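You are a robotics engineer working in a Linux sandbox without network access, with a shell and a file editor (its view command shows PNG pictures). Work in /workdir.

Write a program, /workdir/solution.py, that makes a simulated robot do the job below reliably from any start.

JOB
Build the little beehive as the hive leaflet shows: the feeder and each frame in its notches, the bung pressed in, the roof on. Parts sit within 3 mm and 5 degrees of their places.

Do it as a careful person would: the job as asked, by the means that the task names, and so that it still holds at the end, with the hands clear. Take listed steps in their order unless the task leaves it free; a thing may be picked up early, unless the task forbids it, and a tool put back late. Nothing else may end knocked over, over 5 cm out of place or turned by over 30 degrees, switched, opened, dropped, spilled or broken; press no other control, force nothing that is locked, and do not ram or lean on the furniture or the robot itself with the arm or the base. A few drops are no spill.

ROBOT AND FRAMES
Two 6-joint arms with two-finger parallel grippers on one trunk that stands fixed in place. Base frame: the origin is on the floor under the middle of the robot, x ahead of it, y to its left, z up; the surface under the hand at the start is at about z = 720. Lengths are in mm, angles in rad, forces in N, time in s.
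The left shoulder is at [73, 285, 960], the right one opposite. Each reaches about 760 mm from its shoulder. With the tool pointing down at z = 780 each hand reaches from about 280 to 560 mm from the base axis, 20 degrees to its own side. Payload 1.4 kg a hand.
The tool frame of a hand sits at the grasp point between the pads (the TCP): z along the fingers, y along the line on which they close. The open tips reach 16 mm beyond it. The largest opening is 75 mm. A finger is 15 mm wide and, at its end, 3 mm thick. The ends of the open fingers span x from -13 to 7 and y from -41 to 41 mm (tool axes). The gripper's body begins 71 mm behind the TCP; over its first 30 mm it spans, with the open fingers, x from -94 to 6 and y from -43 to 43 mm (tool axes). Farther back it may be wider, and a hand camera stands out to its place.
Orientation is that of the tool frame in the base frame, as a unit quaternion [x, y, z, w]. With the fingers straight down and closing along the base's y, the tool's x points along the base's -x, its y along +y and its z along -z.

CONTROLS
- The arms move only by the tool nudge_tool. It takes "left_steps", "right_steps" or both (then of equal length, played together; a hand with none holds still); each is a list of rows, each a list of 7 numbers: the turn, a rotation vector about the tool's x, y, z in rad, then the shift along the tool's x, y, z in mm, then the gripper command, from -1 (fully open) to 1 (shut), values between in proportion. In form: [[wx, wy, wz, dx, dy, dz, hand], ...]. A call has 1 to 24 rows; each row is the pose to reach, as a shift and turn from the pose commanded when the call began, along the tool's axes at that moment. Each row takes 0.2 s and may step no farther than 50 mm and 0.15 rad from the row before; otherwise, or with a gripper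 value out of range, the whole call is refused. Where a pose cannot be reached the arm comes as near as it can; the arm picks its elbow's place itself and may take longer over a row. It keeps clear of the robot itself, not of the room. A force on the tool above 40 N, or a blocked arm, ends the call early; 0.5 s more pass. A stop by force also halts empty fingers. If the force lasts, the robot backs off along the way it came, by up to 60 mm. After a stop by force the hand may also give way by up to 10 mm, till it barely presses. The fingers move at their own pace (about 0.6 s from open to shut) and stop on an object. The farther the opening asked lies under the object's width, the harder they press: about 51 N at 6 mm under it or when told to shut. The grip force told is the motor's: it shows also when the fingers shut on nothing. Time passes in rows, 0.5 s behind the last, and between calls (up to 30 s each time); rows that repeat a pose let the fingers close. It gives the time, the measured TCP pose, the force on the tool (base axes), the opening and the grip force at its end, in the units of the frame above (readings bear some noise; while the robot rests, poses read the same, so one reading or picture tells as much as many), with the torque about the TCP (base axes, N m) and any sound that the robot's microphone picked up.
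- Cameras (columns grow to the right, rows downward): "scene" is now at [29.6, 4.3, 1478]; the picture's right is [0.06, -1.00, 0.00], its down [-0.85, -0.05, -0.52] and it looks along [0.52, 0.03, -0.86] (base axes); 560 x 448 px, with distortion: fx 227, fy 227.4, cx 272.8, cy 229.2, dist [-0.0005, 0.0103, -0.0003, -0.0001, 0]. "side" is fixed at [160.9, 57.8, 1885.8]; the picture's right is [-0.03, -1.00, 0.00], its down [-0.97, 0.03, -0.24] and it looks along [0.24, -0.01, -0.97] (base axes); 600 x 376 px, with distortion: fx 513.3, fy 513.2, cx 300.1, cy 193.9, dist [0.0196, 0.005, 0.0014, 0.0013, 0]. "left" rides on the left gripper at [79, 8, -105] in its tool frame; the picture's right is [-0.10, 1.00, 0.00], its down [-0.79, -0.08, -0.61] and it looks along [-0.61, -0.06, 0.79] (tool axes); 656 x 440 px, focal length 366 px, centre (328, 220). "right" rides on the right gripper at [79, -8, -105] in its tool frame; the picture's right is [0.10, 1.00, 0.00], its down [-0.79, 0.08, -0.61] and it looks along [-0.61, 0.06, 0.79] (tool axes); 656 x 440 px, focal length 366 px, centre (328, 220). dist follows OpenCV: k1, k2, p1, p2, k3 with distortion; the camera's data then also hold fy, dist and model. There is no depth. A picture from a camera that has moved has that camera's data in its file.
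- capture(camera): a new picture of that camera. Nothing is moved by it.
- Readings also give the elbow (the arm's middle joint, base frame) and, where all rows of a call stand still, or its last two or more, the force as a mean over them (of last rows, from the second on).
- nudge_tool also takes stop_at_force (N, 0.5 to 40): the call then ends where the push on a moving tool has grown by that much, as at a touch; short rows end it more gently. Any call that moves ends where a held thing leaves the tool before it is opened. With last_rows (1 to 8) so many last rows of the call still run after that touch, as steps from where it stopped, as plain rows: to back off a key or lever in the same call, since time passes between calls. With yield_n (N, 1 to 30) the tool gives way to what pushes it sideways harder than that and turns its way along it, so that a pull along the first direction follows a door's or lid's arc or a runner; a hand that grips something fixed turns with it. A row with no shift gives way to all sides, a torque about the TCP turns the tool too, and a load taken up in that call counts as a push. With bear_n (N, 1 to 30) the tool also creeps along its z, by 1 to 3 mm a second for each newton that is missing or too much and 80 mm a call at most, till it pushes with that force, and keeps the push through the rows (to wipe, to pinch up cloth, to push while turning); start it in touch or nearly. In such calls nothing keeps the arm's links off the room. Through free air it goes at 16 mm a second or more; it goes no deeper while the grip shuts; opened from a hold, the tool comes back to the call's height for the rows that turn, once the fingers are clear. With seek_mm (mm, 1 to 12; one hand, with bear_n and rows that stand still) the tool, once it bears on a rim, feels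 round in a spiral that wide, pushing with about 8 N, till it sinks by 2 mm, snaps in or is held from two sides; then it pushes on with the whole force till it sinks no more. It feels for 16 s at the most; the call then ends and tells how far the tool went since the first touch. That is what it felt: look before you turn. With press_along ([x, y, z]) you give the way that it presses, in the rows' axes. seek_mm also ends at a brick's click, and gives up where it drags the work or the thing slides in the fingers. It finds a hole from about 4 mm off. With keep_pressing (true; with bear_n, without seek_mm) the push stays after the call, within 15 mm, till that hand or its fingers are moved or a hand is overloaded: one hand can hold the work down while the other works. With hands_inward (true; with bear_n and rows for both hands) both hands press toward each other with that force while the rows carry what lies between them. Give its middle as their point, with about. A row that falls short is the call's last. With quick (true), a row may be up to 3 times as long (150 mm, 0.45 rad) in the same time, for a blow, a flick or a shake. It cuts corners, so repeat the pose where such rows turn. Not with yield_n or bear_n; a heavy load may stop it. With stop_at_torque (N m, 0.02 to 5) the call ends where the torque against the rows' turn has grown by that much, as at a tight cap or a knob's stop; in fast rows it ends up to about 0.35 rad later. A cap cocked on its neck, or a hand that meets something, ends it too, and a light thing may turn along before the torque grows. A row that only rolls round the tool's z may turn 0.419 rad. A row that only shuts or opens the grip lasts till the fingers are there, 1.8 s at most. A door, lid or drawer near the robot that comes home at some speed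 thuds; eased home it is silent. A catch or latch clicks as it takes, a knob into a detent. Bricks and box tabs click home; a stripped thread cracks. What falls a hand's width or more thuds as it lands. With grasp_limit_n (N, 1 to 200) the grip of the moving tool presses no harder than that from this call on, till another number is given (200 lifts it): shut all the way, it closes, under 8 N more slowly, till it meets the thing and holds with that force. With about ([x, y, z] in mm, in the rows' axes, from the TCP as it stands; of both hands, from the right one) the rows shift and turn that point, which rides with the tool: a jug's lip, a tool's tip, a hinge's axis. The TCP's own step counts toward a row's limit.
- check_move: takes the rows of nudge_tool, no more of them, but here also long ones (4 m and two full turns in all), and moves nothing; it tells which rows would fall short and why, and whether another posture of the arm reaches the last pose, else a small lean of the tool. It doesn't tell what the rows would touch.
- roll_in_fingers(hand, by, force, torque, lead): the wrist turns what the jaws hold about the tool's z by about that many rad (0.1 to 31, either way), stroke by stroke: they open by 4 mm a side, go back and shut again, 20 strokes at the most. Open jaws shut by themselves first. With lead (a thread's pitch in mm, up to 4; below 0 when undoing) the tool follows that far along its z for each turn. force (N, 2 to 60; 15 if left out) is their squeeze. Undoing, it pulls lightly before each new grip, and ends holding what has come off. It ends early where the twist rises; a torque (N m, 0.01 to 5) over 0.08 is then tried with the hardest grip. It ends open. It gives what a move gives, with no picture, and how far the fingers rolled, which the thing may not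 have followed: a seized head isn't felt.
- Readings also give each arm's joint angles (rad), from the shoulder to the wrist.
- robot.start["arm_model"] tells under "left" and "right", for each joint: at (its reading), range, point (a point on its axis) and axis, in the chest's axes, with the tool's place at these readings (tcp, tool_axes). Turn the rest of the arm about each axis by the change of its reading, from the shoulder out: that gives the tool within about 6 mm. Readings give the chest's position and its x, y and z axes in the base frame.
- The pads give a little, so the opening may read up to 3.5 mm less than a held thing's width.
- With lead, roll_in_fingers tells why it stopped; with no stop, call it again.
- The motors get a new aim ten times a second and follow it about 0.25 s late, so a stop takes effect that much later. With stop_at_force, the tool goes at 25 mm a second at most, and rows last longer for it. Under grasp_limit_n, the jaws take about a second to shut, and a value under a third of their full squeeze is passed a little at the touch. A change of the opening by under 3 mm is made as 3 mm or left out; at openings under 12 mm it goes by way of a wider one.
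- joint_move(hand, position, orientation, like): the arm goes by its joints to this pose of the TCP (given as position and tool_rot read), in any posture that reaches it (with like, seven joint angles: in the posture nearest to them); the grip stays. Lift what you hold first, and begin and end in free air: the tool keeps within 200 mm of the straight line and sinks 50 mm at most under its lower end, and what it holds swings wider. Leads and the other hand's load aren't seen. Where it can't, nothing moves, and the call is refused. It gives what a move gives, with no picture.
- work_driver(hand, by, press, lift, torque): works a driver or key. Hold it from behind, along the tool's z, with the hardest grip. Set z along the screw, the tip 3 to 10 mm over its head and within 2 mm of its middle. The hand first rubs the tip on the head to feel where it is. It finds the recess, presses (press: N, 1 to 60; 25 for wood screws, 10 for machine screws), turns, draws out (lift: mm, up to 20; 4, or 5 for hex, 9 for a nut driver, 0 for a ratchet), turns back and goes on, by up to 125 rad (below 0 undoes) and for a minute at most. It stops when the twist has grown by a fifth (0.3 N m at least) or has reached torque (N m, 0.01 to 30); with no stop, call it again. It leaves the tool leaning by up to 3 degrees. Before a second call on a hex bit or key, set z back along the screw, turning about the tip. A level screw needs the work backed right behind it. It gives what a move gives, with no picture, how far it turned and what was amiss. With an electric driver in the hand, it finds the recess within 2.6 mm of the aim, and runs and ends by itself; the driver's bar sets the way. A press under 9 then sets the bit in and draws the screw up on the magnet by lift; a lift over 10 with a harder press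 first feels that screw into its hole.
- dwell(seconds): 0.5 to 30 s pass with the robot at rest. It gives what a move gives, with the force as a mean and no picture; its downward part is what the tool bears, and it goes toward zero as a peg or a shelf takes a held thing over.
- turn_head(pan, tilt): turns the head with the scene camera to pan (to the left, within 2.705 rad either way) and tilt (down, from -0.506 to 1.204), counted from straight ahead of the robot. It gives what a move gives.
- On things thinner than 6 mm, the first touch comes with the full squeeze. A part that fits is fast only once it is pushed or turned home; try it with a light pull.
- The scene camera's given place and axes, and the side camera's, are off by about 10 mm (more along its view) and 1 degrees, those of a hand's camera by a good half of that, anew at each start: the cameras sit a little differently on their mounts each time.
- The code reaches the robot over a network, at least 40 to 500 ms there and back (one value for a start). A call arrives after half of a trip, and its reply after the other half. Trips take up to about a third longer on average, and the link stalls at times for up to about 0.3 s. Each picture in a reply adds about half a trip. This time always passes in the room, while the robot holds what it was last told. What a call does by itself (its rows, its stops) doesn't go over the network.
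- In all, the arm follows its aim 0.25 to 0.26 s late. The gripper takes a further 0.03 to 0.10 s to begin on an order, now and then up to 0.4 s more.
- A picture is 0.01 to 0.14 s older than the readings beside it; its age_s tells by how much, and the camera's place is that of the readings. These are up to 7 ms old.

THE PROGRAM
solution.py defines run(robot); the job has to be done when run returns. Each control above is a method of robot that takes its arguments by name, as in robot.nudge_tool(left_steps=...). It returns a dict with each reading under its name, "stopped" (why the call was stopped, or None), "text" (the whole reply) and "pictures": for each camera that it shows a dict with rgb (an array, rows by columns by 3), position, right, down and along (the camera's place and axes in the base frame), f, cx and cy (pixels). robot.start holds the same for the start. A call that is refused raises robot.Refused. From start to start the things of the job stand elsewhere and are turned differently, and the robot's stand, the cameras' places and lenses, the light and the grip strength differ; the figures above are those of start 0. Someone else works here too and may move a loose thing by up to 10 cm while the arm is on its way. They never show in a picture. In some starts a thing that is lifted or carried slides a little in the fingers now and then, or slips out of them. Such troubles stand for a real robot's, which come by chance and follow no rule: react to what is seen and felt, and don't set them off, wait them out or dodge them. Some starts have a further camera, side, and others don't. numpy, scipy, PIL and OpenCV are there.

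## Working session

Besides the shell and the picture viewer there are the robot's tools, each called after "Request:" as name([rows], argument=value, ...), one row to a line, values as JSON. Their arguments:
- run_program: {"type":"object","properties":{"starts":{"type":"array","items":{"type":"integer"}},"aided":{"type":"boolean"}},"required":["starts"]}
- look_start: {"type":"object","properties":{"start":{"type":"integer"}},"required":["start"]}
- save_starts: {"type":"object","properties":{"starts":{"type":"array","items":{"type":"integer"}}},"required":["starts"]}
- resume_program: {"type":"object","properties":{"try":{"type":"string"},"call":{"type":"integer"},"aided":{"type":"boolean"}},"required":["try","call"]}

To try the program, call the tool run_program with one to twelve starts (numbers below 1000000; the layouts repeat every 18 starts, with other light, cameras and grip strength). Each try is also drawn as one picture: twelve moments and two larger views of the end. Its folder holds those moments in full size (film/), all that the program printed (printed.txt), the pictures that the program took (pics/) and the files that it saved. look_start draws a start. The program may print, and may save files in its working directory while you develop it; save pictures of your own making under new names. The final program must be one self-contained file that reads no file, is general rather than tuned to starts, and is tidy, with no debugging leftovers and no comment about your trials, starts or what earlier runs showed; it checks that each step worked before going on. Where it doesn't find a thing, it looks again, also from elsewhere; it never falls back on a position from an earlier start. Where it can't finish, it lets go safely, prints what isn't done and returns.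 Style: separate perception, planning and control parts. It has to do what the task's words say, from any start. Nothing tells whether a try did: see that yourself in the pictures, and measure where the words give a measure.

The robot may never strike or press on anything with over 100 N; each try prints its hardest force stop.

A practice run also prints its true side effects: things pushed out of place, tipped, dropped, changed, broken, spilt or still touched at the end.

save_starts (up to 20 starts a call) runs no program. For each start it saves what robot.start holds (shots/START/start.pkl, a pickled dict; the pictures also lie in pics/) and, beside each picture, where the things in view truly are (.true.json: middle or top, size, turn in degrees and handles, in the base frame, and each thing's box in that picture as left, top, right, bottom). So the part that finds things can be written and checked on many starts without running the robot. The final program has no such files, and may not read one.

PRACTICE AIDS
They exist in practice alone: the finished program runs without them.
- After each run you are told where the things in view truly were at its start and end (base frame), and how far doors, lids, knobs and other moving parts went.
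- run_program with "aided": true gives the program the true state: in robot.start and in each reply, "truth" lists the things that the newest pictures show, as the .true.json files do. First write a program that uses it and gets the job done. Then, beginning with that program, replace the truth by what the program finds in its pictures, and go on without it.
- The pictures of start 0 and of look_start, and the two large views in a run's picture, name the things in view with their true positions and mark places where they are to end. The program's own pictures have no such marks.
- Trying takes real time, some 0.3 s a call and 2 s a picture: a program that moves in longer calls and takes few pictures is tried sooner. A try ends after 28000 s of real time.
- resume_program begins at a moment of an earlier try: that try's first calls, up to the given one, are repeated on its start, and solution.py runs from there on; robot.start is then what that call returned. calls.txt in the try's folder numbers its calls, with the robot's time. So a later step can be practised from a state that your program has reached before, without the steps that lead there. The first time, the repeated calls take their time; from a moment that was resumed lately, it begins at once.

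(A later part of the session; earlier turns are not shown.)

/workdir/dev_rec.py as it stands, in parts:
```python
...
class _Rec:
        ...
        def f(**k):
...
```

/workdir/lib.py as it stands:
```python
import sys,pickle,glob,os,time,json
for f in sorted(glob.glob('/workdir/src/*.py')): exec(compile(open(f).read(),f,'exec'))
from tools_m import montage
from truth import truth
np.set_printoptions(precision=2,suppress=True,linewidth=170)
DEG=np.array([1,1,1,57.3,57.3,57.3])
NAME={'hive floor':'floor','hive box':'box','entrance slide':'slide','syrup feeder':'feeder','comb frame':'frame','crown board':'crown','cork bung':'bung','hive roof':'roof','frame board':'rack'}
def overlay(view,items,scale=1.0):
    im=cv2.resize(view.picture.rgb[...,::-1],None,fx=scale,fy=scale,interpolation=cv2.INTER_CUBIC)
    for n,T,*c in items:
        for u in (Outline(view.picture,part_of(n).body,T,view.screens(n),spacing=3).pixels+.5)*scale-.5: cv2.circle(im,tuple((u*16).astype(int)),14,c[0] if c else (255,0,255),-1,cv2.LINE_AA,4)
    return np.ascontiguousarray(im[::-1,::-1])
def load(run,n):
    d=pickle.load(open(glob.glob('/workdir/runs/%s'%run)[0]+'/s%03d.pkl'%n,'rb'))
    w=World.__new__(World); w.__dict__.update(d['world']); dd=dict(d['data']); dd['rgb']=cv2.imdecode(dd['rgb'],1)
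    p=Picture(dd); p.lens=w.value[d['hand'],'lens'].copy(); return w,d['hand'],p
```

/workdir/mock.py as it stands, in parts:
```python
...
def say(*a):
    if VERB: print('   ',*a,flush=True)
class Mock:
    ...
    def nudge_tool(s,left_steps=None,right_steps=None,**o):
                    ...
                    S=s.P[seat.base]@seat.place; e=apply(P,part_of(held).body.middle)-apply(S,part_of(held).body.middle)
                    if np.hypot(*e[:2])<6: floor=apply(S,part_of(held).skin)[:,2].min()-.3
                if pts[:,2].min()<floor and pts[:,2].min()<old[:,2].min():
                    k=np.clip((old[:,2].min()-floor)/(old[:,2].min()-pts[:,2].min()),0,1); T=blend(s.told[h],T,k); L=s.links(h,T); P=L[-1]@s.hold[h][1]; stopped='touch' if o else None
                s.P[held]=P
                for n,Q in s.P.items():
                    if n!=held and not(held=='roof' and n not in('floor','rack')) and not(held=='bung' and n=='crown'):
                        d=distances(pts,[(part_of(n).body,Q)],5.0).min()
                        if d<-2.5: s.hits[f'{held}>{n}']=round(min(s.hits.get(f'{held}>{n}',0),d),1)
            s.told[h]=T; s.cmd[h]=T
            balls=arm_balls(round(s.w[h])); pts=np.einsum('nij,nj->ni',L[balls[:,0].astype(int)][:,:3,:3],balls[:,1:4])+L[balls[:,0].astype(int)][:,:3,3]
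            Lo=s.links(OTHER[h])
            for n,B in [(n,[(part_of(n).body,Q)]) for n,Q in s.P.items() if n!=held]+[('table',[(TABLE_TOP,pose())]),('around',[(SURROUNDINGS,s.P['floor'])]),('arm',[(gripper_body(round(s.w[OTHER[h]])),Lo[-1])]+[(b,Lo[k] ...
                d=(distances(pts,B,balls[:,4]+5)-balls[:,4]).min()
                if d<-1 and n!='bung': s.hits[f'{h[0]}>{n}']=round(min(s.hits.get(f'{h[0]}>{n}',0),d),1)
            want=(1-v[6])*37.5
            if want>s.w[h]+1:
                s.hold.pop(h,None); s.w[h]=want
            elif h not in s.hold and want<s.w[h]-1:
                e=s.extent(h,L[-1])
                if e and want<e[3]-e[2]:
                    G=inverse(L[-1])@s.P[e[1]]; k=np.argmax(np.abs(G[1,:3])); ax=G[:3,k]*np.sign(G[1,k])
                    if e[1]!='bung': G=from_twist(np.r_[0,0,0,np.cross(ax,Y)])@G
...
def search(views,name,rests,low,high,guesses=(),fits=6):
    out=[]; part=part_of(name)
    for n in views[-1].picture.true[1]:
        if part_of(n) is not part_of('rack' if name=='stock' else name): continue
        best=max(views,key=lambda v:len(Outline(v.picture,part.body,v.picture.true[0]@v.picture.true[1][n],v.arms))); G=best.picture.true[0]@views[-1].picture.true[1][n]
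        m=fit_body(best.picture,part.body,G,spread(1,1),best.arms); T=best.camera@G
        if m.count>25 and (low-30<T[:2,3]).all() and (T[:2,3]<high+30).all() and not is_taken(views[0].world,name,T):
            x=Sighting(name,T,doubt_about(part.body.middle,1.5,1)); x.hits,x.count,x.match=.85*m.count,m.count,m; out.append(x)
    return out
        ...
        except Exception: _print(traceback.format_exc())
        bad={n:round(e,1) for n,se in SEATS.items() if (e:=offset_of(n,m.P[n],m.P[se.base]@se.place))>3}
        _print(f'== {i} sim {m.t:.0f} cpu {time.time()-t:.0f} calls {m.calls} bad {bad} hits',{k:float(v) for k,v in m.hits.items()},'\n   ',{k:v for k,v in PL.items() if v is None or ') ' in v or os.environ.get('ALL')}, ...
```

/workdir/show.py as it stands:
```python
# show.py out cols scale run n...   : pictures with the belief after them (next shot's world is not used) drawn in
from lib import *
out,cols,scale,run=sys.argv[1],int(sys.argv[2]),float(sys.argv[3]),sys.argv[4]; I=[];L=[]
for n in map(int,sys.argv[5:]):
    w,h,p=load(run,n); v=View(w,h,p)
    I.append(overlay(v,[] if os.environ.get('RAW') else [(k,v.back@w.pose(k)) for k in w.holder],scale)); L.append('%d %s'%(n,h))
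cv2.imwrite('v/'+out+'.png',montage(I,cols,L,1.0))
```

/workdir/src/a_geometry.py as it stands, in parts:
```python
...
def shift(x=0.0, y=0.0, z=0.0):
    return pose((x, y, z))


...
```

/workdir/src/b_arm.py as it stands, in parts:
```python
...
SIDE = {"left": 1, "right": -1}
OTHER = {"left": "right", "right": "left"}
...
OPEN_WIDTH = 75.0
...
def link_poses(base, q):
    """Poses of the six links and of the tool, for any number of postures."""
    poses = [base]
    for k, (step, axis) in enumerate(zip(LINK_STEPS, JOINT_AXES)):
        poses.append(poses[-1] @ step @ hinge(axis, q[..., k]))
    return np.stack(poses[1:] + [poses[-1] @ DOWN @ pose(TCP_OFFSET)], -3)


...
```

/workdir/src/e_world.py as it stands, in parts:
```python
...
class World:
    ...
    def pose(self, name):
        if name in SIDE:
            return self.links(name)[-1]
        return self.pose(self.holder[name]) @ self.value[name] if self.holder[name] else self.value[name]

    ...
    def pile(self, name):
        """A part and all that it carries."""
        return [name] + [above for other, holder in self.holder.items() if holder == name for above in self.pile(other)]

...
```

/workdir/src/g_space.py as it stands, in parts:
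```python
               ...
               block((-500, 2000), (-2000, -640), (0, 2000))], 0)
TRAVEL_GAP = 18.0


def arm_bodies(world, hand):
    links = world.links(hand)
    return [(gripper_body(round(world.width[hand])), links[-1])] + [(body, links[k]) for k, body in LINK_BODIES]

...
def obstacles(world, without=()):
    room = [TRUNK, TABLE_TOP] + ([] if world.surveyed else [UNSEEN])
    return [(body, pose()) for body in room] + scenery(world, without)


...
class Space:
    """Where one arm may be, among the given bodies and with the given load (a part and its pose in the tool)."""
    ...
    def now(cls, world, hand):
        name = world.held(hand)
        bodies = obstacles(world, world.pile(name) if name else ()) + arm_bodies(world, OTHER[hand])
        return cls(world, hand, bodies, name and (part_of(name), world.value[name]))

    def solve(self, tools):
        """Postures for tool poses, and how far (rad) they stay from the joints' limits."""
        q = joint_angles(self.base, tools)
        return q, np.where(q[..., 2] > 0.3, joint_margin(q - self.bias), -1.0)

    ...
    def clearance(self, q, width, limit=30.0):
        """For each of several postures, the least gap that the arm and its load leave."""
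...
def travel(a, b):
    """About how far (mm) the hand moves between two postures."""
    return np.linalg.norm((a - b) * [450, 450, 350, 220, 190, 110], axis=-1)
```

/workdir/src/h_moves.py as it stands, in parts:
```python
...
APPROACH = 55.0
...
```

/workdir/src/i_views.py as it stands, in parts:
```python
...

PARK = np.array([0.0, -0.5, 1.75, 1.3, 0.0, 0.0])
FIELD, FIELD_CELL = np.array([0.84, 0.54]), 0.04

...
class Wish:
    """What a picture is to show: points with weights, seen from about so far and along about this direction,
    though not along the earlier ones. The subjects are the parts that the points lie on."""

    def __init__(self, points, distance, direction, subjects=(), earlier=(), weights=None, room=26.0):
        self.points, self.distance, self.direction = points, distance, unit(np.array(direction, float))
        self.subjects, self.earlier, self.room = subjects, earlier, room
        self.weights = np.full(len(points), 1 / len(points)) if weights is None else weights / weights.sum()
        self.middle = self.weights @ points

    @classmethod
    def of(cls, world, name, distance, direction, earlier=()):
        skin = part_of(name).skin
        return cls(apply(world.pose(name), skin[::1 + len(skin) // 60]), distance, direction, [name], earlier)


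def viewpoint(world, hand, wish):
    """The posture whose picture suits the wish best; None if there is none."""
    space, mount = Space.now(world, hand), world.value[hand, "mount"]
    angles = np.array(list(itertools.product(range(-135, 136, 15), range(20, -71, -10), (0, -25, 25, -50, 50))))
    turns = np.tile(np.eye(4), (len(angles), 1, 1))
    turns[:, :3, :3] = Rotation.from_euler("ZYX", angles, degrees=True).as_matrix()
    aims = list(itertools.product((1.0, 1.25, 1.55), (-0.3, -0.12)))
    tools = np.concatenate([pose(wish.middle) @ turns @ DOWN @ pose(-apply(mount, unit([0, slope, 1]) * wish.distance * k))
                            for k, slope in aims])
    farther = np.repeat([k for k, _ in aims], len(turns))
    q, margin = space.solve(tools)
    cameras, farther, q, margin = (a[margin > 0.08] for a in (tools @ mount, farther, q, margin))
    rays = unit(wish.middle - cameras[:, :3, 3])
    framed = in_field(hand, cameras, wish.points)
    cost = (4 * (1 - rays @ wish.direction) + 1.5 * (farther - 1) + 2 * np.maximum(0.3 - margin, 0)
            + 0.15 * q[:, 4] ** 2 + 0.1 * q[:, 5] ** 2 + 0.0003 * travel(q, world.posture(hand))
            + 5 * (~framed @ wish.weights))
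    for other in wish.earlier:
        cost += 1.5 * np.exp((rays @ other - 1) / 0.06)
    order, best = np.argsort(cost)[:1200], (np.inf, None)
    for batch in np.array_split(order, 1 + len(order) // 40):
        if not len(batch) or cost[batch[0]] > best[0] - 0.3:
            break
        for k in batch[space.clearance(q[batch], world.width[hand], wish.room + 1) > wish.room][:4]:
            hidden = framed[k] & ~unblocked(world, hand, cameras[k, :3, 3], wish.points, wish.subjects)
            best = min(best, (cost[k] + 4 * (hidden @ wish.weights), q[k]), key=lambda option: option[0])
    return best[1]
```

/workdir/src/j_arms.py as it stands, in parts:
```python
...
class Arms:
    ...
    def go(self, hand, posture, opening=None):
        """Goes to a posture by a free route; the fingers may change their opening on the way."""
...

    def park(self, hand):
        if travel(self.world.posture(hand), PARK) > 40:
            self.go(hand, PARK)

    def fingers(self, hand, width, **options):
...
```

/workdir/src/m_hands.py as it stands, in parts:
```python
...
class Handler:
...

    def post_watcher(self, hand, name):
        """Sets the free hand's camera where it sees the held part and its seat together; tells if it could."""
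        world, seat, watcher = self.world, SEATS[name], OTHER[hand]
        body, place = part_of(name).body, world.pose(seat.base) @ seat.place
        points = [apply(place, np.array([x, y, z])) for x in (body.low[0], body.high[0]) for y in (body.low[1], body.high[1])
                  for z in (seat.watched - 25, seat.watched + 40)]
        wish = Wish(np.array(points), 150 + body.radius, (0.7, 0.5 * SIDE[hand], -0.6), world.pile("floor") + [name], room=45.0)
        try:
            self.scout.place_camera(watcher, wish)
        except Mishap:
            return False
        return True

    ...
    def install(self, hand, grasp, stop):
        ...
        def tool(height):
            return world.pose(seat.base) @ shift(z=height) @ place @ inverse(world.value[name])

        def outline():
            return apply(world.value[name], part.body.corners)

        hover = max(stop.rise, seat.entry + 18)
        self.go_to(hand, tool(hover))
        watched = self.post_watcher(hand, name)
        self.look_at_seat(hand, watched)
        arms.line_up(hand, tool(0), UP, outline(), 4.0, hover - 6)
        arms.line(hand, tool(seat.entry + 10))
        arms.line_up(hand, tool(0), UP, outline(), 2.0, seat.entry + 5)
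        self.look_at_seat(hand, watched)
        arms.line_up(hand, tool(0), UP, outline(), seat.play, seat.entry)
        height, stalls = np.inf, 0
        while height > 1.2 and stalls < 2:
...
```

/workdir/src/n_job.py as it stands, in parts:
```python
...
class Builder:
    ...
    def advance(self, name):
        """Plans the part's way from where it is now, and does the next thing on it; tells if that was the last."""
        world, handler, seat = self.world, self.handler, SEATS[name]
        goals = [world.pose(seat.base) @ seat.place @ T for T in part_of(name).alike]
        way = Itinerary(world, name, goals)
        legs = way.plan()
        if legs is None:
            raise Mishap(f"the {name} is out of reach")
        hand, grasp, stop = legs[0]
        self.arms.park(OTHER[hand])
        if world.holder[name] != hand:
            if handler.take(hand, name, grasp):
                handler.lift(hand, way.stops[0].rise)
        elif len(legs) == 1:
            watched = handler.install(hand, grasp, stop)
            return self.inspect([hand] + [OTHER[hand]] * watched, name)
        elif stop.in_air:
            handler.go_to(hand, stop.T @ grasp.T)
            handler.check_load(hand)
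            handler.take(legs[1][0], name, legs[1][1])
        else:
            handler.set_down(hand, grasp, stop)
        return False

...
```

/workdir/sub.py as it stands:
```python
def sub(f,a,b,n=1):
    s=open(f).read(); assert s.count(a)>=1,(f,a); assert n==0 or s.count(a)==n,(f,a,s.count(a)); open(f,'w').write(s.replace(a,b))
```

```bash
cd /workdir && sed -i 's/(low-30<T\[:2,3\]).all() and (T\[:2,3\]<high+30).all()/(np.array(low)-90<T[:2,3]).all() and (T[:2,3]<np.array(high)+90).all()/; s/bad={n:round(e,1)/bad={n:round(float(e))/' mock.py; export OMP_NUM_THREADS=1 OPENBLAS_NUM_THREADS=1; (V=1 timeout 500 python mock.py 0 > v/m0.txt 2>&1 &) ; V=1 timeout 500 python mock.py 9 2>&1 | tail -50; sleep 5; tail -8 v/m0.txt
```

```text
    PLAN feeder r(w18 t19) 0.0s
    PLAN frame 1 l(w18 t29) 0.1s
    PLAN frame 1 l(w18 t30) 0.0s
    PLAN frame 2 r(w18 t39) 0.2s
    PLAN frame 2 r(w18 t39) 0.0s
    PLAN frame 3 r(w18 t29) 0.1s
    PLAN frame 3 r(w18 t29) 0.0s
    PLAN frame 4 r(w18 t29) 0.1s
    PLAN frame 4 r(w18 t29) 0.0s
    PLAN frame 5 r(w18 t19) 0.0s
    PLAN frame 5 r(w18 t20) 0.0s
    PLAN crown r(w13 t29) 0.1s
    PLAN crown r(w13 t29) 0.0s
    PLAN bung l(w32 t35) 1.5s
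    PLAN bung l(w32 t35) 0.2s
no free route for the left arm
    PLAN bung l(w32 t35) 0.2s
no free route for the left arm
    PLAN bung l(w32 t35) 0.2s
no free route for the left arm
    PLAN bung l(w32 t35) 0.2s
no free route for the left arm
    PLAN bung l(w32 t35) 0.2s
no free route for the left arm
    PLAN bung l(w32 t35) 0.2s
no free route for the left arm
    PLAN bung l(w32 t35) 0.2s
no free route for the left arm
    PLAN bung l(w32 t35) 0.2s
no free route for the left arm
    PLAN bung l(w32 t35) 0.2s
no free route for the left arm
Not done: bung
Traceback (most recent call last):
  File "/workdir/mock.py", line 114, in <module>
    try: run(m)
         ~~~^^^
  File "/workdir/src/n_job.py", line 63, in run
    builder.arms.park(hand)
    ~~~~~~~~~~~~~~~~~^^^^^^
  File "/workdir/src/j_arms.py", line 96, in park
    self.go(hand, PARK)
    ~~~~~~~^^^^^^^^^^^^
  File "/workdir/src/j_arms.py", line 62, in go
    raise Mishap(f"no free route for the {hand} arm")
Mishap: no free route for the left arm

== 9 sim 317 cpu 31 calls 283 bad {'bung': 338, 'roof': 545} hits {'box>floor': -2.6, 'slide>floor': -2.7, 'frame 1>box': -2.6, 'frame 2>box': -2.6, 'frame 3>box': -2.5, 'frame 4>box': -2.5, 'frame 5>box': -2.6} 
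    {'slide': 'r~(w66 t90) l(w18 t74)'} 
    []
    PLAN roof None 0.2s
the roof is out of reach
    PLAN roof None 0.2s
the roof is out of reach
Not done: roof
== 0 sim 330 cpu 20 calls 296 bad {'roof': 364} hits {'box>floor': -2.7, 'slide>floor': -2.7, 'feeder>box': -2.6, 'frame 1>box': -2.6, 'frame 2>box': -2.6, 'r>arm': -6.1, 'frame 3>box': -2.6} 
    {'slide': 'r~(w66 t52) l(w18 t74)', 'roof': None} 
    []
```

```bash
cd /workdir && python - <<'E'
from sub import sub
sub('src/i_views.py','''PARK = np.array([0.0, -0.5, 1.75, 1.3, 0.0, 0.0])
''','')
sub('src/g_space.py','''TRAVEL_GAP = 18.0


def arm_bodies(world, hand):
    links = world.links(hand)
''','''TRAVEL_GAP = 18.0


def arm_bodies(world, hand, posture=None):
    links = world.links(hand) if posture is None else link_poses(world.value[hand, "base"], posture)
''')
open('src/g_space.py','a').write('''

def parking(world, hand, others=()):
    """A posture that keeps an arm out of the way, also of these postures of the other arm."""
    postures = np.array([(SIDE[hand] * heading, lean, elbow, wrist, 0, 0) for heading in (0, 0.5, 1.0)
                         for lean, elbow, wrist in ((-0.5, 1.75, 1.3), (-0.9, 1.4, 1.4))])
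    bodies = obstacles(world, world.holder) + [body for q in others for body in arm_bodies(world, OTHER[hand], q)]
    return postures[Space(world, hand, bodies).clearance(postures, OPEN_WIDTH, 70.0).argmax()]
''')
sub('src/j_arms.py','''    def park(self, hand):
        if travel(self.world.posture(hand), PARK) > 40:
            self.go(hand, PARK)
''','''    def park(self, hand, others=()):
        posture = parking(self.world, hand, others)
        if travel(self.world.posture(hand), posture) > 40:
            self.go(hand, posture)
''')
sub('src/n_job.py','''        self.arms.park(OTHER[hand])
''','''        postures = Space(world, hand, ()).solve(np.array([world.pose(name), stop.T]) @ grasp.T)[0]
        self.arms.park(OTHER[hand], postures)
''')
sub('mock.py',"s.hits[f'{h[0]}>{n}']=round(min(s.hits.get(f'{h[0]}>{n}',0),d),1)","s.hits[f'{h[0]}>{n}']=round(min(s.hits.get(f'{h[0]}>{n}',0),d),1); say('HIT',h,n,d,'call',s.calls,[f.name for f in traceback.extract_stack()[2:-3]])")
sub('mock.py',"if d<-2.5:","if d<-3.1:")
E
export OMP_NUM_THREADS=1 OPENBLAS_NUM_THREADS=1; (V=1 timeout 500 python mock.py 0 > v/m0.txt 2>&1 &) ; timeout 500 python mock.py 9,3 2>&1 | tail -50; grep -B2 HIT v/m0.txt; ./build.sh dev_rec.py dev_seed.py
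```

```text
== 9 sim 183 cpu 15 calls 141 bad {'frame 2': 289, 'frame 3': 290, 'frame 4': 290, 'frame 5': 290, 'crown': 328, 'bung': 279, 'roof': 545} hits {'limit right': 313.0} 
    {'slide': 'r~(w66 t90) l(w18 t74)'} 
    ['no free route for the right arm', 'Not done: frame 2']
== 3 sim 388 cpu 26 calls 329 bad {} hits {'limit right': 291.0} 
    {'slide': 'r~(w66 t77) l(w18 t44)'} 
    []
    PLAN frame 2 r(w18 t49) 0.2s
    PLAN frame 2 r(w18 t49) 0.0s
    HIT right arm -3.5514052521096353 call 161 ['fit', 'advance', 'install', 'release', 'line']
    HIT right arm -6.067388216717964 call 161 ['fit', 'advance', 'install', 'release', 'line']
2239 solution.py
```

```bash
cd /workdir && python - <<'E'
from sub import sub
sub('src/g_space.py','((-0.5, 1.75, 1.3), (-0.9, 1.4, 1.4))','((-0.5, 1.75, 1.3), (-0.3, 1.15, 1.4))')
f='src/i_views.py'
sub(f,'weights=None, room=26.0):','weights=None, avoid=()):')
sub(f,'self.subjects, self.earlier, self.room = subjects, earlier, room','self.subjects, self.earlier, self.avoid = subjects, earlier, list(avoid)')
sub(f,'The subjects are the parts that the points lie on."""','The subjects are the parts that the points lie on; the arm is to avoid\n    some bodies beside those that are there now."""')
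sub(f,'world.width[hand], wish.room + 1) > wish.room]','world.width[hand]) > 26]')
sub(f,'''    angles = np.array(list(itertools.product(range(-135''','''    space.bodies += wish.avoid
    angles = np.array(list(itertools.product(range(-135''')
f='src/m_hands.py'
sub(f,'''    def post_watcher(self, hand, name):''','''    def post_watcher(self, hand, name, tool):''')
sub(f,'''        wish = Wish(np.array(points), 150 + body.radius, (0.7, 0.5 * SIDE[hand], -0.6), world.pile("floor") + [name], room=45.0)
''','''        postures = Space(world, hand, ()).solve(np.array([tool, tool @ shift(z=-APPROACH - 15)]))[0]
        wish = Wish(np.array(points), 150 + body.radius, (0.7, 0.5 * SIDE[hand], -0.6), world.pile("floor") + [name],
                    avoid=[body for q in postures for body in arm_bodies(world, hand, q)])
''')
sub(f,'self.post_watcher(hand, name)','self.post_watcher(hand, name, tool(0))')
E
export OMP_NUM_THREADS=1 OPENBLAS_NUM_THREADS=1; (timeout 500 python mock.py 0,7,13 > v/m0.txt 2>&1 &) ; timeout 500 python mock.py 9,3,11 2>&1 | tail -50; sleep 8; cat v/m0.txt; ./build.sh dev_rec.py dev_seed.py
```

```text
Traceback (most recent call last):
  File "/workdir/mock.py", line 114, in <module>
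    try: run(m)
         ~~~^^^
  File "/workdir/src/n_job.py", line 64, in run
    builder.arms.park(hand)
    ~~~~~~~~~~~~~~~~~^^^^^^
  File "/workdir/src/j_arms.py", line 97, in park
    self.go(hand, posture)
    ~~~~~~~^^^^^^^^^^^^^^^
  File "/workdir/src/j_arms.py", line 62, in go
    raise Mishap(f"no free route for the {hand} arm")
Mishap: no free route for the left arm

== 9 sim 321 cpu 30 calls 285 bad {'bung': 338, 'roof': 545} hits {} 
    {'slide': 'r~(w66 t90) l(w18 t74)'} 
    ['no free route for the left arm', 'Not done: bung']
== 3 sim 378 cpu 26 calls 326 bad {} hits {} 
    {'slide': 'r~(w66 t77) l(w18 t44)'} 
    []
== 11 sim 369 cpu 18 calls 321 bad {} hits {} 
    {'slide': 'r~(w66 t90) l(w18 t44)'} 
    []
== 0 sim 334 cpu 21 calls 297 bad {'roof': 364} hits {} 
    {'slide': 'r~(w66 t52) l(w18 t74)', 'roof': None} 
    ['the roof is out of reach', 'Not done: roof']
== 7 sim 365 cpu 20 calls 319 bad {} hits {} 
    {'slide': 'r~(w66 t52) l(w18 t74)'} 
    []
== 13 sim 381 cpu 24 calls 326 bad {} hits {} 
    {'slide': 'r~(w66 t64) l(w18 t44)'} 
    []
2243 solution.py
```

```bash
cd /workdir && cat > v/config.py <<'E'
TODO={0:['box','slide','feeder'],7:['box','frame 1','frame 2','frame 5'],9:['box','slide','crown','roof'],13:['box','crown','bung','roof'],3:['box','feeder','crown','bung'],11:['box','slide']}
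SURVEY={0,11}
E
```

```text
(no output)
```

Request:
run_program(starts=[0,7,9,13,3,11], aided=true)

```text
start 0: the program ran to its end; ended at 408 s after 252 calls; force stops 0; side effects: hive gate is still touched; picture: runs/013_start0/film.png
truly, at the start (base frame, mm): hive box middle [395.0, 395.0, 782.0], turned -93.0 degrees; entrance slide middle [560.0, -445.0, 731.0], turned -170.0 degrees; comb frame middle [431.0, -137.0, 776.0], turned -92.0 degrees; comb frame middle [430.0, -171.0, 776.0], turned -92.0 degrees; comb frame middle [429.0, -205.0, 776.0], turned -92.0 degrees; comb frame middle [428.0, -239.0, 776.0], turned -92.0 degrees; comb frame middle [427.0, -273.0, 776.0], turned -92.0 degrees; syrup feeder middle [429.0, -413.0, 770.0], turned -54.0 degrees; crown board middle [590.0, -242.0, 743.0], turned -92.0 degrees; hive roof middle [581.0, 384.0, 763.0], turned -93.0 degrees; cork bung middle [319.0, -428.0, 731.0], turned 175.0 degrees; hive floor middle [495.0, 50.0, 739.0], turned -90.0 degrees; frame board middle [509.0, -270.0, 767.0], turned -92.0 degrees; bottled plums jar middle [313.0, -670.0, 1003.0], turned -176.0 degrees; bottled plums jar middle [436.0, -670.0, 1003.0], turned 168.0 degrees
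truly, at the end (base frame, mm): hive box middle [477.0, 53.0, 802.0], turned -89.0 degrees; entrance slide middle [269.0, 284.0, 1071.0], turned -94.0 degrees; comb frame middle [431.0, -137.0, 776.0], turned -92.0 degrees; comb frame middle [430.0, -171.0, 776.0], turned -92.0 degrees; comb frame middle [429.0, -205.0, 776.0], turned -92.0 degrees; comb frame middle [428.0, -239.0, 776.0], turned -92.0 degrees; comb frame middle [427.0, -273.0, 776.0], turned -92.0 degrees; syrup feeder middle [429.0, -413.0, 770.0], turned -54.0 degrees; crown board middle [590.0, -242.0, 743.0], turned -92.0 degrees; hive roof middle [581.0, 384.0, 763.0], turned -93.0 degrees; cork bung middle [319.0, -428.0, 731.0], turned 175.0 degrees; bottled plums jar middle [313.0, -670.0, 1003.0], turned -176.0 degrees; bottled ratatouille jar middle [72.0, -671.0, 1003.0], turned -166.0 degrees; bottled plums jar middle [436.0, -670.0, 1003.0], turned 168.0 degrees; hive box board middle [491.0, 390.0, 725.0], turned -93.0 degrees
the box did not go into its place
the slide did not go into its place
the slide did not go into its place
the slide did not go into its place
the slide is not seen in the left hand
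the slide is not seen in the left hand
the slide is not seen in the left hand
Not done: slide

start 7: the program ran to its end; ended at 162 s after 137 calls; force stops 0; side effects: none; picture: runs/013_start7/film.png
truly, at the start (base frame, mm): hive box middle [337.0, 337.0, 782.0], turned -89.0 degrees; entrance slide middle [302.0, -547.0, 725.0], turned 146.0 degrees; comb frame middle [358.0, -190.0, 776.0], turned -90.0 degrees; comb frame middle [358.0, -224.0, 776.0], turned -90.0 degrees; comb frame middle [358.0, -258.0, 776.0], turned -90.0 degrees; comb frame middle [358.0, -292.0, 776.0], turned -90.0 degrees; comb frame middle [358.0, -326.0, 776.0], turned -90.0 degrees; syrup feeder middle [496.0, -513.0, 760.0], turned 120.0 degrees; crown board middle [520.0, -290.0, 743.0], turned -90.0 degrees; hive roof middle [559.0, 428.0, 760.0], turned 123.0 degrees; cork bung middle [262.0, -397.0, 731.0], turned 51.0 degrees; frame board middle [440.0, -320.0, 767.0], turned -90.0 degrees; hive floor middle [445.0, 0.0, 739.0], turned -90.0 degrees; hive box board middle [434.0, 339.0, 725.0], turned -89.0 degrees; bottled plums jar middle [263.0, -720.0, 1003.0], turned -176.0 degrees; bottled plums jar middle [386.0, -720.0, 1003.0], turned 168.0 degrees
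truly, at the end (base frame, mm): hive box middle [460.0, 0.0, 802.0], turned -90.0 degrees; entrance slide middle [302.0, -547.0, 725.0], turned 146.0 degrees; comb frame middle [466.0, 85.0, 812.0], turned -90.0 degrees; comb frame middle [465.0, 51.0, 812.0], turned -90.0 degrees; comb frame middle [358.0, -258.0, 776.0], turned -90.0 degrees; comb frame middle [358.0, -292.0, 776.0], turned -90.0 degrees; comb frame middle [465.0, -51.0, 812.0], turned -90.0 degrees; syrup feeder middle [496.0, -513.0, 760.0], turned 120.0 degrees; crown board middle [520.0, -290.0, 743.0], turned -90.0 degrees; hive roof middle [559.0, 429.0, 760.0], turned 123.0 degrees; cork bung middle [262.0, -397.0, 731.0], turned 51.0 degrees; frame board middle [440.0, -320.0, 767.0], turned -90.0 degrees; hive box board middle [434.0, 339.0, 725.0], turned -89.0 degrees; bottled plums jar middle [263.0, -720.0, 1003.0], turned -176.0 degrees; bottled plums jar middle [386.0, -720.0, 1003.0], turned 168.0 degrees

start 9: the program ran to its end; ended at 374 s after 315 calls; force stops 0; side effects: hive gate is still touched; picture: runs/013_start9/film.png
truly, at the start (base frame, mm): hive box middle [359.0, 386.0, 782.0], turned -90.0 degrees; entrance slide middle [292.0, -436.0, 728.0], turned -84.0 degrees; comb frame middle [378.0, -136.0, 776.0], turned -92.0 degrees; comb frame middle [376.0, -170.0, 776.0], turned -92.0 degrees; comb frame middle [375.0, -204.0, 776.0], turned -92.0 degrees; comb frame middle [374.0, -238.0, 776.0], turned -92.0 degrees; comb frame middle [373.0, -272.0, 776.0], turned -92.0 degrees; syrup feeder middle [416.0, -481.0, 760.0], turned -110.0 degrees; crown board middle [536.0, -241.0, 743.0], turned -92.0 degrees; hive roof middle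 [594.0, 437.0, 763.0], turned -40.0 degrees; cork bung middle [260.0, -277.0, 731.0], turned 112.0 degrees; hive floor middle [445.0, 50.0, 739.0], turned -90.0 degrees; frame board middle [455.0, -268.0, 767.0], turned -92.0 degrees; hive box board middle [456.0, 386.0, 725.0], turned -90.0 degrees; hive leaflet middle [740.0, 50.0, 853.0], turned -90.0 degrees
truly, at the end (base frame, mm): hive box middle [438.0, 53.0, 802.0], turned -90.0 degrees; entrance slide middle [258.0, 296.0, 1068.0], turned -91.0 degrees; comb frame middle [378.0, -136.0, 776.0], turned -92.0 degrees; comb frame middle [376.0, -170.0, 776.0], turned -92.0 degrees; comb frame middle [375.0, -204.0, 776.0], turned -92.0 degrees; comb frame middle [374.0, -238.0, 776.0], turned -92.0 degrees; comb frame middle [373.0, -272.0, 776.0], turned -92.0 degrees; syrup feeder middle [416.0, -481.0, 760.0], turned -110.0 degrees; crown board middle [536.0, -241.0, 743.0], turned -92.0 degrees; hive roof middle [594.0, 437.0, 763.0], turned -40.0 degrees; cork bung middle [260.0, -277.0, 731.0], turned 112.0 degrees; bottled plums jar middle [263.0, -670.0, 1003.0], turned -176.0 degrees; bottled plums jar middle [386.0, -670.0, 1003.0], turned 168.0 degrees; frame board middle [455.0, -268.0, 767.0], turned -92.0 degrees; hive box board middle [456.0, 386.0, 725.0], turned -90.0 degrees
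the slide did not go into its place
the slide did not go into its place
the slide did not go into its place
the slide did not go into its place
the slide did not go into its place
the slide did not go into its place
the slide did not go into its place
the slide did not go into its place
Not done: slide

start 13: the program ran to its end; ended at 231 s after 185 calls; force stops 0; side effects: none; picture: runs/013_start13/film.png
truly, at the start (base frame, mm): hive box middle [263.0, 393.0, 782.0], turned -95.0 degrees; entrance slide middle [380.0, -504.0, 725.0], turned 167.0 degrees; comb frame middle [311.0, -133.0, 776.0], turned -89.0 degrees; comb frame middle [312.0, -167.0, 776.0], turned -89.0 degrees; comb frame middle [313.0, -201.0, 776.0], turned -89.0 degrees; comb frame middle [313.0, -235.0, 776.0], turned -89.0 degrees; comb frame middle [314.0, -269.0, 776.0], turned -89.0 degrees; syrup feeder middle [201.0, -277.0, 760.0], turned -165.0 degrees; crown board middle [527.0, -281.0, 743.0], turned 177.0 degrees; hive roof middle [505.0, 443.0, 761.0], turned -91.0 degrees; cork bung middle [438.0, -397.0, 741.0], turned 119.0 degrees; frame board middle [396.0, -261.0, 767.0], turned -89.0 degrees; hive floor middle [395.0, 50.0, 739.0], turned -90.0 degrees; bottled plums jar middle [336.0, -670.0, 1003.0], turned 168.0 degrees; hive box board middle [384.0, 374.0, 725.0], turned -90.0 degrees; hive leaflet middle [684.0, 42.0, 853.0], turned -89.0 degrees
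truly, at the end (base frame, mm): hive box middle [410.0, 50.0, 802.0], turned -90.0 degrees; entrance slide middle [380.0, -504.0, 725.0], turned 167.0 degrees; comb frame middle [311.0, -133.0, 776.0], turned -89.0 degrees; comb frame middle [312.0, -167.0, 776.0], turned -89.0 degrees; comb frame middle [313.0, -201.0, 776.0], turned -89.0 degrees; comb frame middle [313.0, -235.0, 776.0], turned -89.0 degrees; comb frame middle [314.0, -269.0, 776.0], turned -89.0 degrees; syrup feeder middle [201.0, -277.0, 760.0], turned -165.0 degrees; crown board middle [416.0, 57.0, 868.0], turned -60.0 degrees; hive roof middle [505.0, 443.0, 761.0], turned -91.0 degrees; cork bung middle [438.0, -397.0, 741.0], turned 119.0 degrees; frame board middle [396.0, -261.0, 767.0], turned -89.0 degrees; bottled plums jar middle [336.0, -670.0, 1003.0], turned 168.0 degrees; hive box board middle [384.0, 374.0, 725.0], turned -90.0 degrees
the crown did not go into its place
the crown did not go into its place
the crown did not go into its place
the crown did not go into its place
the crown did not go into its place
Not done: crown

start 3: the program ran to its end; ended at 239 s after 163 calls; force stops 0; side effects: none; picture: runs/013_start3/film.png
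truly, at the start (base frame, mm): hive box middle [305.0, 473.0, 782.0], turned 73.0 degrees; entrance slide middle [419.0, -412.0, 728.0], turned -3.0 degrees; comb frame middle [334.0, -129.0, 776.0], turned -91.0 degrees; comb frame middle [334.0, -163.0, 776.0], turned -91.0 degrees; comb frame middle [333.0, -197.0, 776.0], turned -91.0 degrees; comb frame middle [333.0, -231.0, 776.0], turned -91.0 degrees; comb frame middle [333.0, -265.0, 776.0], turned -91.0 degrees; syrup feeder middle [332.0, -299.0, 776.0], turned -91.0 degrees; crown board middle [495.0, -230.0, 743.0], turned -91.0 degrees; hive roof middle [555.0, 420.0, 760.0], turned 94.0 degrees; cork bung middle [242.0, -464.0, 731.0], turned 63.0 degrees; frame board middle [415.0, -260.0, 767.0], turned -91.0 degrees; hive floor middle [395.0, 50.0, 739.0], turned -90.0 degrees; bottled plums jar middle [336.0, -670.0, 1003.0], turned 168.0 degrees; hive box board middle [388.0, 375.0, 725.0], turned -91.0 degrees; hive leaflet middle [688.0, 33.0, 853.0], turned -91.0 degrees
truly, at the end (base frame, mm): hive box middle [410.0, 49.0, 802.0], turned -90.0 degrees; entrance slide middle [419.0, -412.0, 728.0], turned -3.0 degrees; comb frame middle [334.0, -129.0, 776.0], turned -91.0 degrees; comb frame middle [334.0, -163.0, 776.0], turned -91.0 degrees; comb frame middle [333.0, -197.0, 776.0], turned -91.0 degrees; comb frame middle [333.0, -231.0, 776.0], turned -91.0 degrees; comb frame middle [333.0, -265.0, 776.0], turned -91.0 degrees; syrup feeder middle [414.0, -35.0, 812.0], turned -90.0 degrees; crown board middle [414.0, 50.0, 868.0], turned -90.0 degrees; hive roof middle [555.0, 420.0, 760.0], turned 94.0 degrees; cork bung middle [242.0, -464.0, 731.0], turned 63.0 degrees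; bottled plums jar middle [213.0, -670.0, 1003.0], turned -176.0 degrees; bottled plums jar middle [336.0, -670.0, 1003.0], turned 168.0 degrees; frame board middle [415.0, -260.0, 767.0], turned -91.0 degrees; hive box board middle [388.0, 375.0, 725.0], turned -91.0 degrees
the right fingers met something on their way to the bung
the right fingers met something on their way to the bung
the right fingers met something on their way to the bung
the right fingers met something on their way to the bung
the right fingers met something on their way to the bung
the right fingers met something on their way to the bung
the right fingers met something on their way to the bung
the right fingers met something on their way to the bung
the right fingers met something on their way to the bung
the right fingers met something on their way to the bung
Not done: bung

start 11: the program ran to its end; ended at 462 s after 288 calls; force stops 0; side effects: hive gate is still touched; picture: runs/013_start11/film.png
truly, at the start (base frame, mm): hive box middle [323.0, 353.0, 782.0], turned -78.0 degrees; entrance slide middle [391.0, -477.0, 743.0], turned 102.0 degrees; comb frame middle [358.0, -240.0, 776.0], turned -90.0 degrees; comb frame middle [358.0, -274.0, 776.0], turned -90.0 degrees; comb frame middle [358.0, -308.0, 776.0], turned -90.0 degrees; comb frame middle [358.0, -342.0, 776.0], turned -90.0 degrees; comb frame middle [358.0, -376.0, 776.0], turned -90.0 degrees; syrup feeder middle [283.0, -154.0, 760.0], turned 134.0 degrees; crown board middle [520.0, -340.0, 743.0], turned -90.0 degrees; hive roof middle [579.0, 358.0, 762.0], turned -114.0 degrees; cork bung middle [339.0, -539.0, 733.0], turned 98.0 degrees; hive floor middle [445.0, -50.0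, 739.0], turned -90.0 degrees; frame board middle [440.0, -370.0, 767.0], turned -90.0 degrees; hive box board middle [428.0, 282.0, 725.0], turned -90.0 degrees
truly, at the end (base frame, mm): hive box middle [437.0, -48.0, 802.0], turned -89.0 degrees; entrance slide middle [275.0, 295.0, 1064.0], turned -91.0 degrees; comb frame middle [358.0, -240.0, 776.0], turned -90.0 degrees; comb frame middle [358.0, -274.0, 776.0], turned -90.0 degrees; comb frame middle [358.0, -308.0, 776.0], turned -90.0 degrees; comb frame middle [358.0, -342.0, 776.0], turned -90.0 degrees; comb frame middle [358.0, -376.0, 776.0], turned -90.0 degrees; syrup feeder middle [283.0, -154.0, 760.0], turned 134.0 degrees; crown board middle [520.0, -340.0, 743.0], turned -90.0 degrees; hive roof middle [579.0, 358.0, 762.0], turned -114.0 degrees; cork bung middle [339.0, -539.0, 733.0], turned 97.0 degrees; hive box board middle [428.0, 282.0, 725.0], turned -90.0 degrees; frame board middle [440.0, -370.0, 767.0], turned -90.0 degrees
the right fingers met something on their way to the slide
the slide is not seen in the left hand
the slide did not go into its place
the slide did not go into its place
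the slide did not go into its place
the slide did not go into its place
the slide is not seen in the other hand
the slide is out of reach
Not done: slide
```

```bash
cd /workdir; for s in 0 7 9 13 3 11; do grep '^shot' runs/013_start$s/log.txt | tail -1; done; grep -v '^  go' runs/013_start9/log.txt | cut -c1-150 | awk '/PLAN slide/{f=1} f' | head -100
```

```text
shot 88 left call 242 t 388 real 1796 cpu 90 mem 564
shot 52 left call 135 t 156 real 715 cpu 28 mem 177
shot 132 left call 313 t 367 real 2011 cpu 70 mem 176
shot 80 left call 184 t 226 real 1172 cpu 54 mem 229
shot 46 right call 159 t 232 real 1011 cpu 49 mem 176
shot 106 right call 286 t 452 real 2328 cpu 130 mem 634
PLAN slide ['r~ w66 t90', 'l w18 t75'] 2.5
shot 19 right call 53 t 67 real 284 cpu 15 mem 176
   see rack False 0.61 n361 [-3.6  0.4 -2.9 -0.2  0.4  0.4]
   see slide True 0.83 n197 [-0.5 -1.3  2.9 -0.3 -0.1  0.1]
  line_up True [ 1.4 33.2] call 54
  line_up True [ 1.9 -0.9] call 56
  fingers right 0 65.0 54.4 [-0.8, 0.1, -0.1]
shot 20 right call 60 t 74 real 317 cpu 16 mem 176
   see slide True 0.75 n176 [ 1.   0.3 -1.9  0.3 -0.1  0.2]
PLAN slide ['r~ w66 t90', 'l w18 t75'] 2.0
shot 21 right call 64 t 84 real 370 cpu 17 mem 176
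   see slide True 0.74 n177 [-0.3 -0.   0.2 -0.2  0.4  0.2]
shot 22 left call 66 t 90 real 404 cpu 18 mem 176
   see rack True 0.73 n248 [-3.1  1.6  1.6  0.4  0.1 -0. ]
   see slide True 0.77 n123 [-0.2  0.2  2.1 -0.   1.1  0.1]
  line_up True [ 0.6 31.1] call 69
  line_up True [0.6 0.4] call 71
  fingers left 0 17.1 53.5 [-0.3, 1.9, 1.4]
  fingers right 75.0 75.0 0.0 [-0.3, 0.3, 0.5]
PLAN slide ['l w18 t75'] 0.6
shot 23 left call 80 t 113 real 525 cpu 19 mem 176
   see box None 0.00 n0 [-0.4  0.7 -0.6  0.1  0.1  0. ]
   see slide True 0.76 n118 [-0.3 -0.  -1.5 -0.   0.  -0.1]
shot 24 right call 81 t 113 real 529 cpu 19 mem 176
   see box True 0.67 n614 [-0.   0.7 -0.1  0.   0.1 -0. ]
   see slide True 0.78 n79 [-1.   0.4 -1.3 -0.2 -0.2  0.3]
  line_up True [  2.  122.9] call 81
  line_up True [ 1.8 99.6] call 87
shot 25 left call 88 t 120 real 572 cpu 20 mem 176
   see box False 0.35 n251 [ 2.  -2.3  4.5 -0.4 -0.7  0. ]
   see slide True 0.75 n117 [ 1.3  0.2 -0.   0.2 -1.8  0. ]
shot 26 right call 89 t 120 real 576 cpu 20 mem 176
   see box False 0.32 n570 [-0.6 -0.4  1.   0.1 -0.2  0.1]
   see slide True 0.87 n100 [ 0.7 -0.4  2.5 -0.2 -0.4  0.3]
  line_up True [  1.  101.6] call 93
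  NOTE 94 stopped in row 7 (left hand): the force on the tool changed by as much as was as [] [-0.5, 0.6, 0.4] [-0.5, 0.4, -0.1]
shot 27 left call 95 t 126 real 615 cpu 20 mem 176
   see box True 0.58 n172 [ 2.   2.5  1.4  0.3 -0.3  0.3]
   see slide True 0.73 n119 [ 0.9 -0.   0.   0.  -0.8 -0.1]
shot 28 right call 96 t 126 real 620 cpu 21 mem 176
   see box True 0.66 n591 [-0.8  0.2  0.1  0.   0.  -0.2]
   see slide True 0.82 n83 [-0.4  0.2 -0.4  0.   0.3  0.1]
  misfit slide [  8.9 104. ] sd [0.4 0.4 0.2 0.2 0.3 0.2] [-59.1  -3.1 101.5]
  NOTE 97 stopped in row 19 (left hand): the force on the tool changed by as much as was a [] [-0.1, -0.8, 0.2] [-0.1, -0.5, 0.1]
shot 29 left call 98 t 132 real 652 cpu 21 mem 176
   see box True 0.81 n87 [ 0.5 -0.8  1.7  0.4 -0.1 -0.6]
   see slide True 0.86 n51 [ 1.6  0.   0.4  0.1 -0.9  0. ]
shot 30 right call 99 t 132 real 656 cpu 22 mem 176
   see box True 0.65 n501 [-2.2  0.3  0.   0.1  0.   0.2]
   see slide True 0.84 n34 [ 0.3 -0.2 -0.2  0.1  0.2 -0.1]
  misfit slide [21.7 53.7] sd [0.6 0.3 0.2 0.2 0.5 0.3] [-46.   -9.9  49.9]
  NOTE 100 stopped in row 8 (left hand): the force on the tool changed by as much as was as [] [0.3, -1.0, -0.1] [-0.2, -0.4, 0.6]
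shot 31 left call 101 t 135 real 673 cpu 22 mem 176
   see box True 0.81 n84 [ 0.1 -0.4  0.9  0.1 -0.1 -0.2]
   see slide True 0.78 n52 [ 0.9  0.1  0.2  0.1 -0.7  0. ]
shot 32 right call 102 t 135 real 677 cpu 22 mem 176
   see box True 0.66 n490 [-1.3  0.1 -0.   0.   0.   0.1]
   see slide True 0.78 n36 [-0.4  0.1 -0.3  0.   0.2  0. ]
  misfit slide [23.5 55.4] sd [0.6 0.3 0.2 0.2 0.5 0.3] [-43.7 -10.9  51.3]
  NOTE 103 stopped in row 8 (left hand): the force on the tool changed by as much as was as [] [1.3, -0.2, -0.3] [0.1, 0.2, 0.0]
shot 33 left call 104 t 138 real 695 cpu 23 mem 176
   see box True 0.79 n83 [ 0.1 -0.5  0.7  0.1 -0.  -0.3]
   see slide True 0.82 n52 [ 0.4  0.1  0.1  0.  -0.2 -0. ]
shot 34 right call 105 t 138 real 699 cpu 23 mem 176
   see box True 0.66 n491 [-1.   0.   0.   0.   0.   0.1]
   see slide True 0.78 n36 [-0.5  0.2 -0.4  0.1  0.2  0. ]
  misfit slide [23.2 56.8] sd [0.6 0.3 0.2 0.2 0.5 0.3] [-43.5 -10.7  52.3]
shot 35 left call 107 t 141 real 712 cpu 24 mem 176
   see slide True 0.76 n118 [-0.9 -0.3  0.  -0.2  0.6 -0.1]
PRINT the slide did not go into its place
PLAN slide ['l w18 t71'] 0.8
shot 36 left call 112 t 148 real 754 cpu 24 mem 176
   see box True 0.71 n98 [ 0.7  0.2  0.1 -0.1 -0.1  0.2]
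   see slide True 0.75 n117 [-0.5 -0.1 -0.2 -0.1  0.2 -0.1]
shot 37 right call 113 t 148 real 758 cpu 25 mem 176
   see box True 0.67 n593 [-2.8  1.2 -0.3 -0.   0.2  0.2]
   see slide True 0.85 n91 [ 1.  -0.6 -0.8 -0.1  0.3  0.1]
  line_up True [  1.1 118.5] call 113
  line_up True [ 1.4 77.8] call 117
shot 38 left call 118 t 153 real 787 cpu 25 mem 176
   see box False 0.47 n265 [-1.1  2.1 -1.9  0.5  0.1 -0. ]
   see slide True 0.66 n117 [ 0.2  0.1  0.6  0.1 -0.3  0. ]
shot 39 right call 119 t 153 real 792 cpu 26 mem 176
   see box False 0.28 n555 [ 0.2  0.1 -0.2 -0.1 -0.   0. ]
   see slide True 0.59 n112 [ 1.8  0.5  0.4  0.1 -0.2  0.1]
  line_up True [ 0.9 78.8] call 121
  NOTE 122 stopped in row 11 (left hand): the force on the tool changed by as much as was a [] [0.1, 0.3, 0.2] [-0.1, 0.0, 0.0]
shot 40 left call 123 t 159 real 823 cpu 26 mem 176
   see box False 0.52 n121 [ 2.3  2.7  4.   0.3 -0.6  0.6]
   see slide False 0.57 n87 [ 3.4 -0.   0.9 -0.  -2.6 -0.1]
   see slide True 0.62 n75 [ 4.7  0.1  1.2  0.1 -3.2 -0.1]
shot 41 right call 124 t 159 real 827 cpu 27 mem 176
   see box False 0.35 n525 [-0.2 -1.  -0.7  0.  -0.   0.1]
   see slide True 0.78 n28 [-0.1  0.1 -0.2  0.3 -0.1 -0.4]
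  misfit slide [ 9.7 49.3] sd [1.2 1.7 0.5 0.6 0.5 0.5] [-60.6   7.   48.8]
  NOTE 125 stopped in row 5 (left hand): the force on the tool changed by as much as was as [] [-0.2, 0.1, 0.3] [0.1, -0.9, -0.3]
shot 42 left call 126 t 162 real 844 cpu 27 mem 176
   see box True 0.59 n100 [ 1.6 -0.2  4.   0.5 -0.5 -0.1]
   see slide True 0.74 n54 [-0.7 -0.1 -0.4 -0.1  0.2  0.1]
shot 43 right call 127 t 162 real 848 cpu 27 mem 176
```

```bash
cd /workdir && export OMP_NUM_THREADS=1 OPENBLAS_NUM_THREADS=1; sed -n '/^7[6-9] /p;/^8[0-9] /p;/^9[0-9] /p' runs/013_start9/trace.txt | cut -c1-150; python show.py a 3 0.65 013_start9 19 21 22 23 24 25 26 28 30
```

```text
76 r 14 t103.9 [ 269.4 -296.4 1103.7] lead [-1.  -1.8  1.5] [-0.5 -0.3 -0.3] F [-0.5  1.9 -4.3] w 75.0 0.0 
77 l 11 t106.9 [ 391.7   26.6 1030.7] lead [ 0.2 -1.   6.8] [-0.7 -0.8  0.1] F [ 0.5  0.7 -0.1] w 17.1 54.0 
78 l 11 t109.7 [375.8  45.1 942.2] lead [ 0.5 -0.9  1.1] [-0.3 -0.4  0.2] F [-0.7  1.1  0. ] w 17.1 54.1 
79 r 10 t112.8 [335.9 -62.3 896.8] lead [-2.1  1.1 -2. ] [0.  0.7 0.1] F [ 1.3 -0.9  2. ] w 75.0 0.1 
82 l 4 t115.2 [386.8  36.3 917.8] lead [-10.4   8.5 -38.9] [ 5.9  5.8 -2.2] F [-1.5  2.3  6.8] w 17.1 53.6 
83 l 3 t116.5 [383.2  37.3 918.7] lead [-16.3  16.6 -38. ] [ 7.8  6.2 -1.8] F [ 2.9 -1.2  1.5] w 17.1 54.1 
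84 l 1 t117.3 [378.9  42.8 919.2] lead [-18.5  19.3 -37.8] [ 8.7  6.3 -1.6] F [ 4.7 -3.7  2.3] w 17.1 54.2 
85 l 1 t118.1 [375.9  43.2 919.3] lead [-18.3  22.1 -38.3] [ 9.6  6.1 -1.4] F [ 3.  -0.7  2. ] w 17.1 53.5 
86 l 1 t118.9 [374.7  43.8 919.2] lead [-17.3  24.3 -38.9] [10.6  6.3 -1.1] F [ 3.6 -1.6  4.2] w 17.1 53.7 
87 l 1 t119.7 [375.2  45.  919. ] lead [-16.9  25.3 -39.6] [10.9  6.5 -0.8] F [ 2.2 -3.5  3.9] w 17.1 54.0 
90 l 1 t121.5 [378.   45.1 919.1] lead [-18.9  26.4 -40.2] [10.3  6.8 -1.3] F [ 3.1 -2.   3.8] w 17.1 54.0 
91 l 1 t122.3 [377.8  46.  919.6] lead [-20.   26.3 -41.2] [10.5  7.  -1.1] F [ 3.8 -4.3  5. ] w 17.1 54.2 
92 l 1 t123.1 [376.3  45.2 919.1] lead [-19.8  27.4 -41.3] [10.5  7.1 -1. ] F [ 2.3 -0.5  3.9] w 17.1 53.4 
93 l 1 t124.0 [376.9  46.  919.3] lead [-20.5  27.4 -42.2] [10.6  7.3 -1.1] F [ 4.4 -2.9  4.1] w 17.1 53.8 
94 l 21 t126.0 [384.1  48.3 919.7] lead [0. 0. 0.] [0. 0. 0.] F [-0.5  0.6  0.4] w 17.1 54.2 STOP
97 l 21 t131.5 [392.9  43.6 867.8] lead [0. 0. 0.] [0. 0. 0.] F [-0.1 -0.8  0.2] w 17.1 53.7 STOP
```

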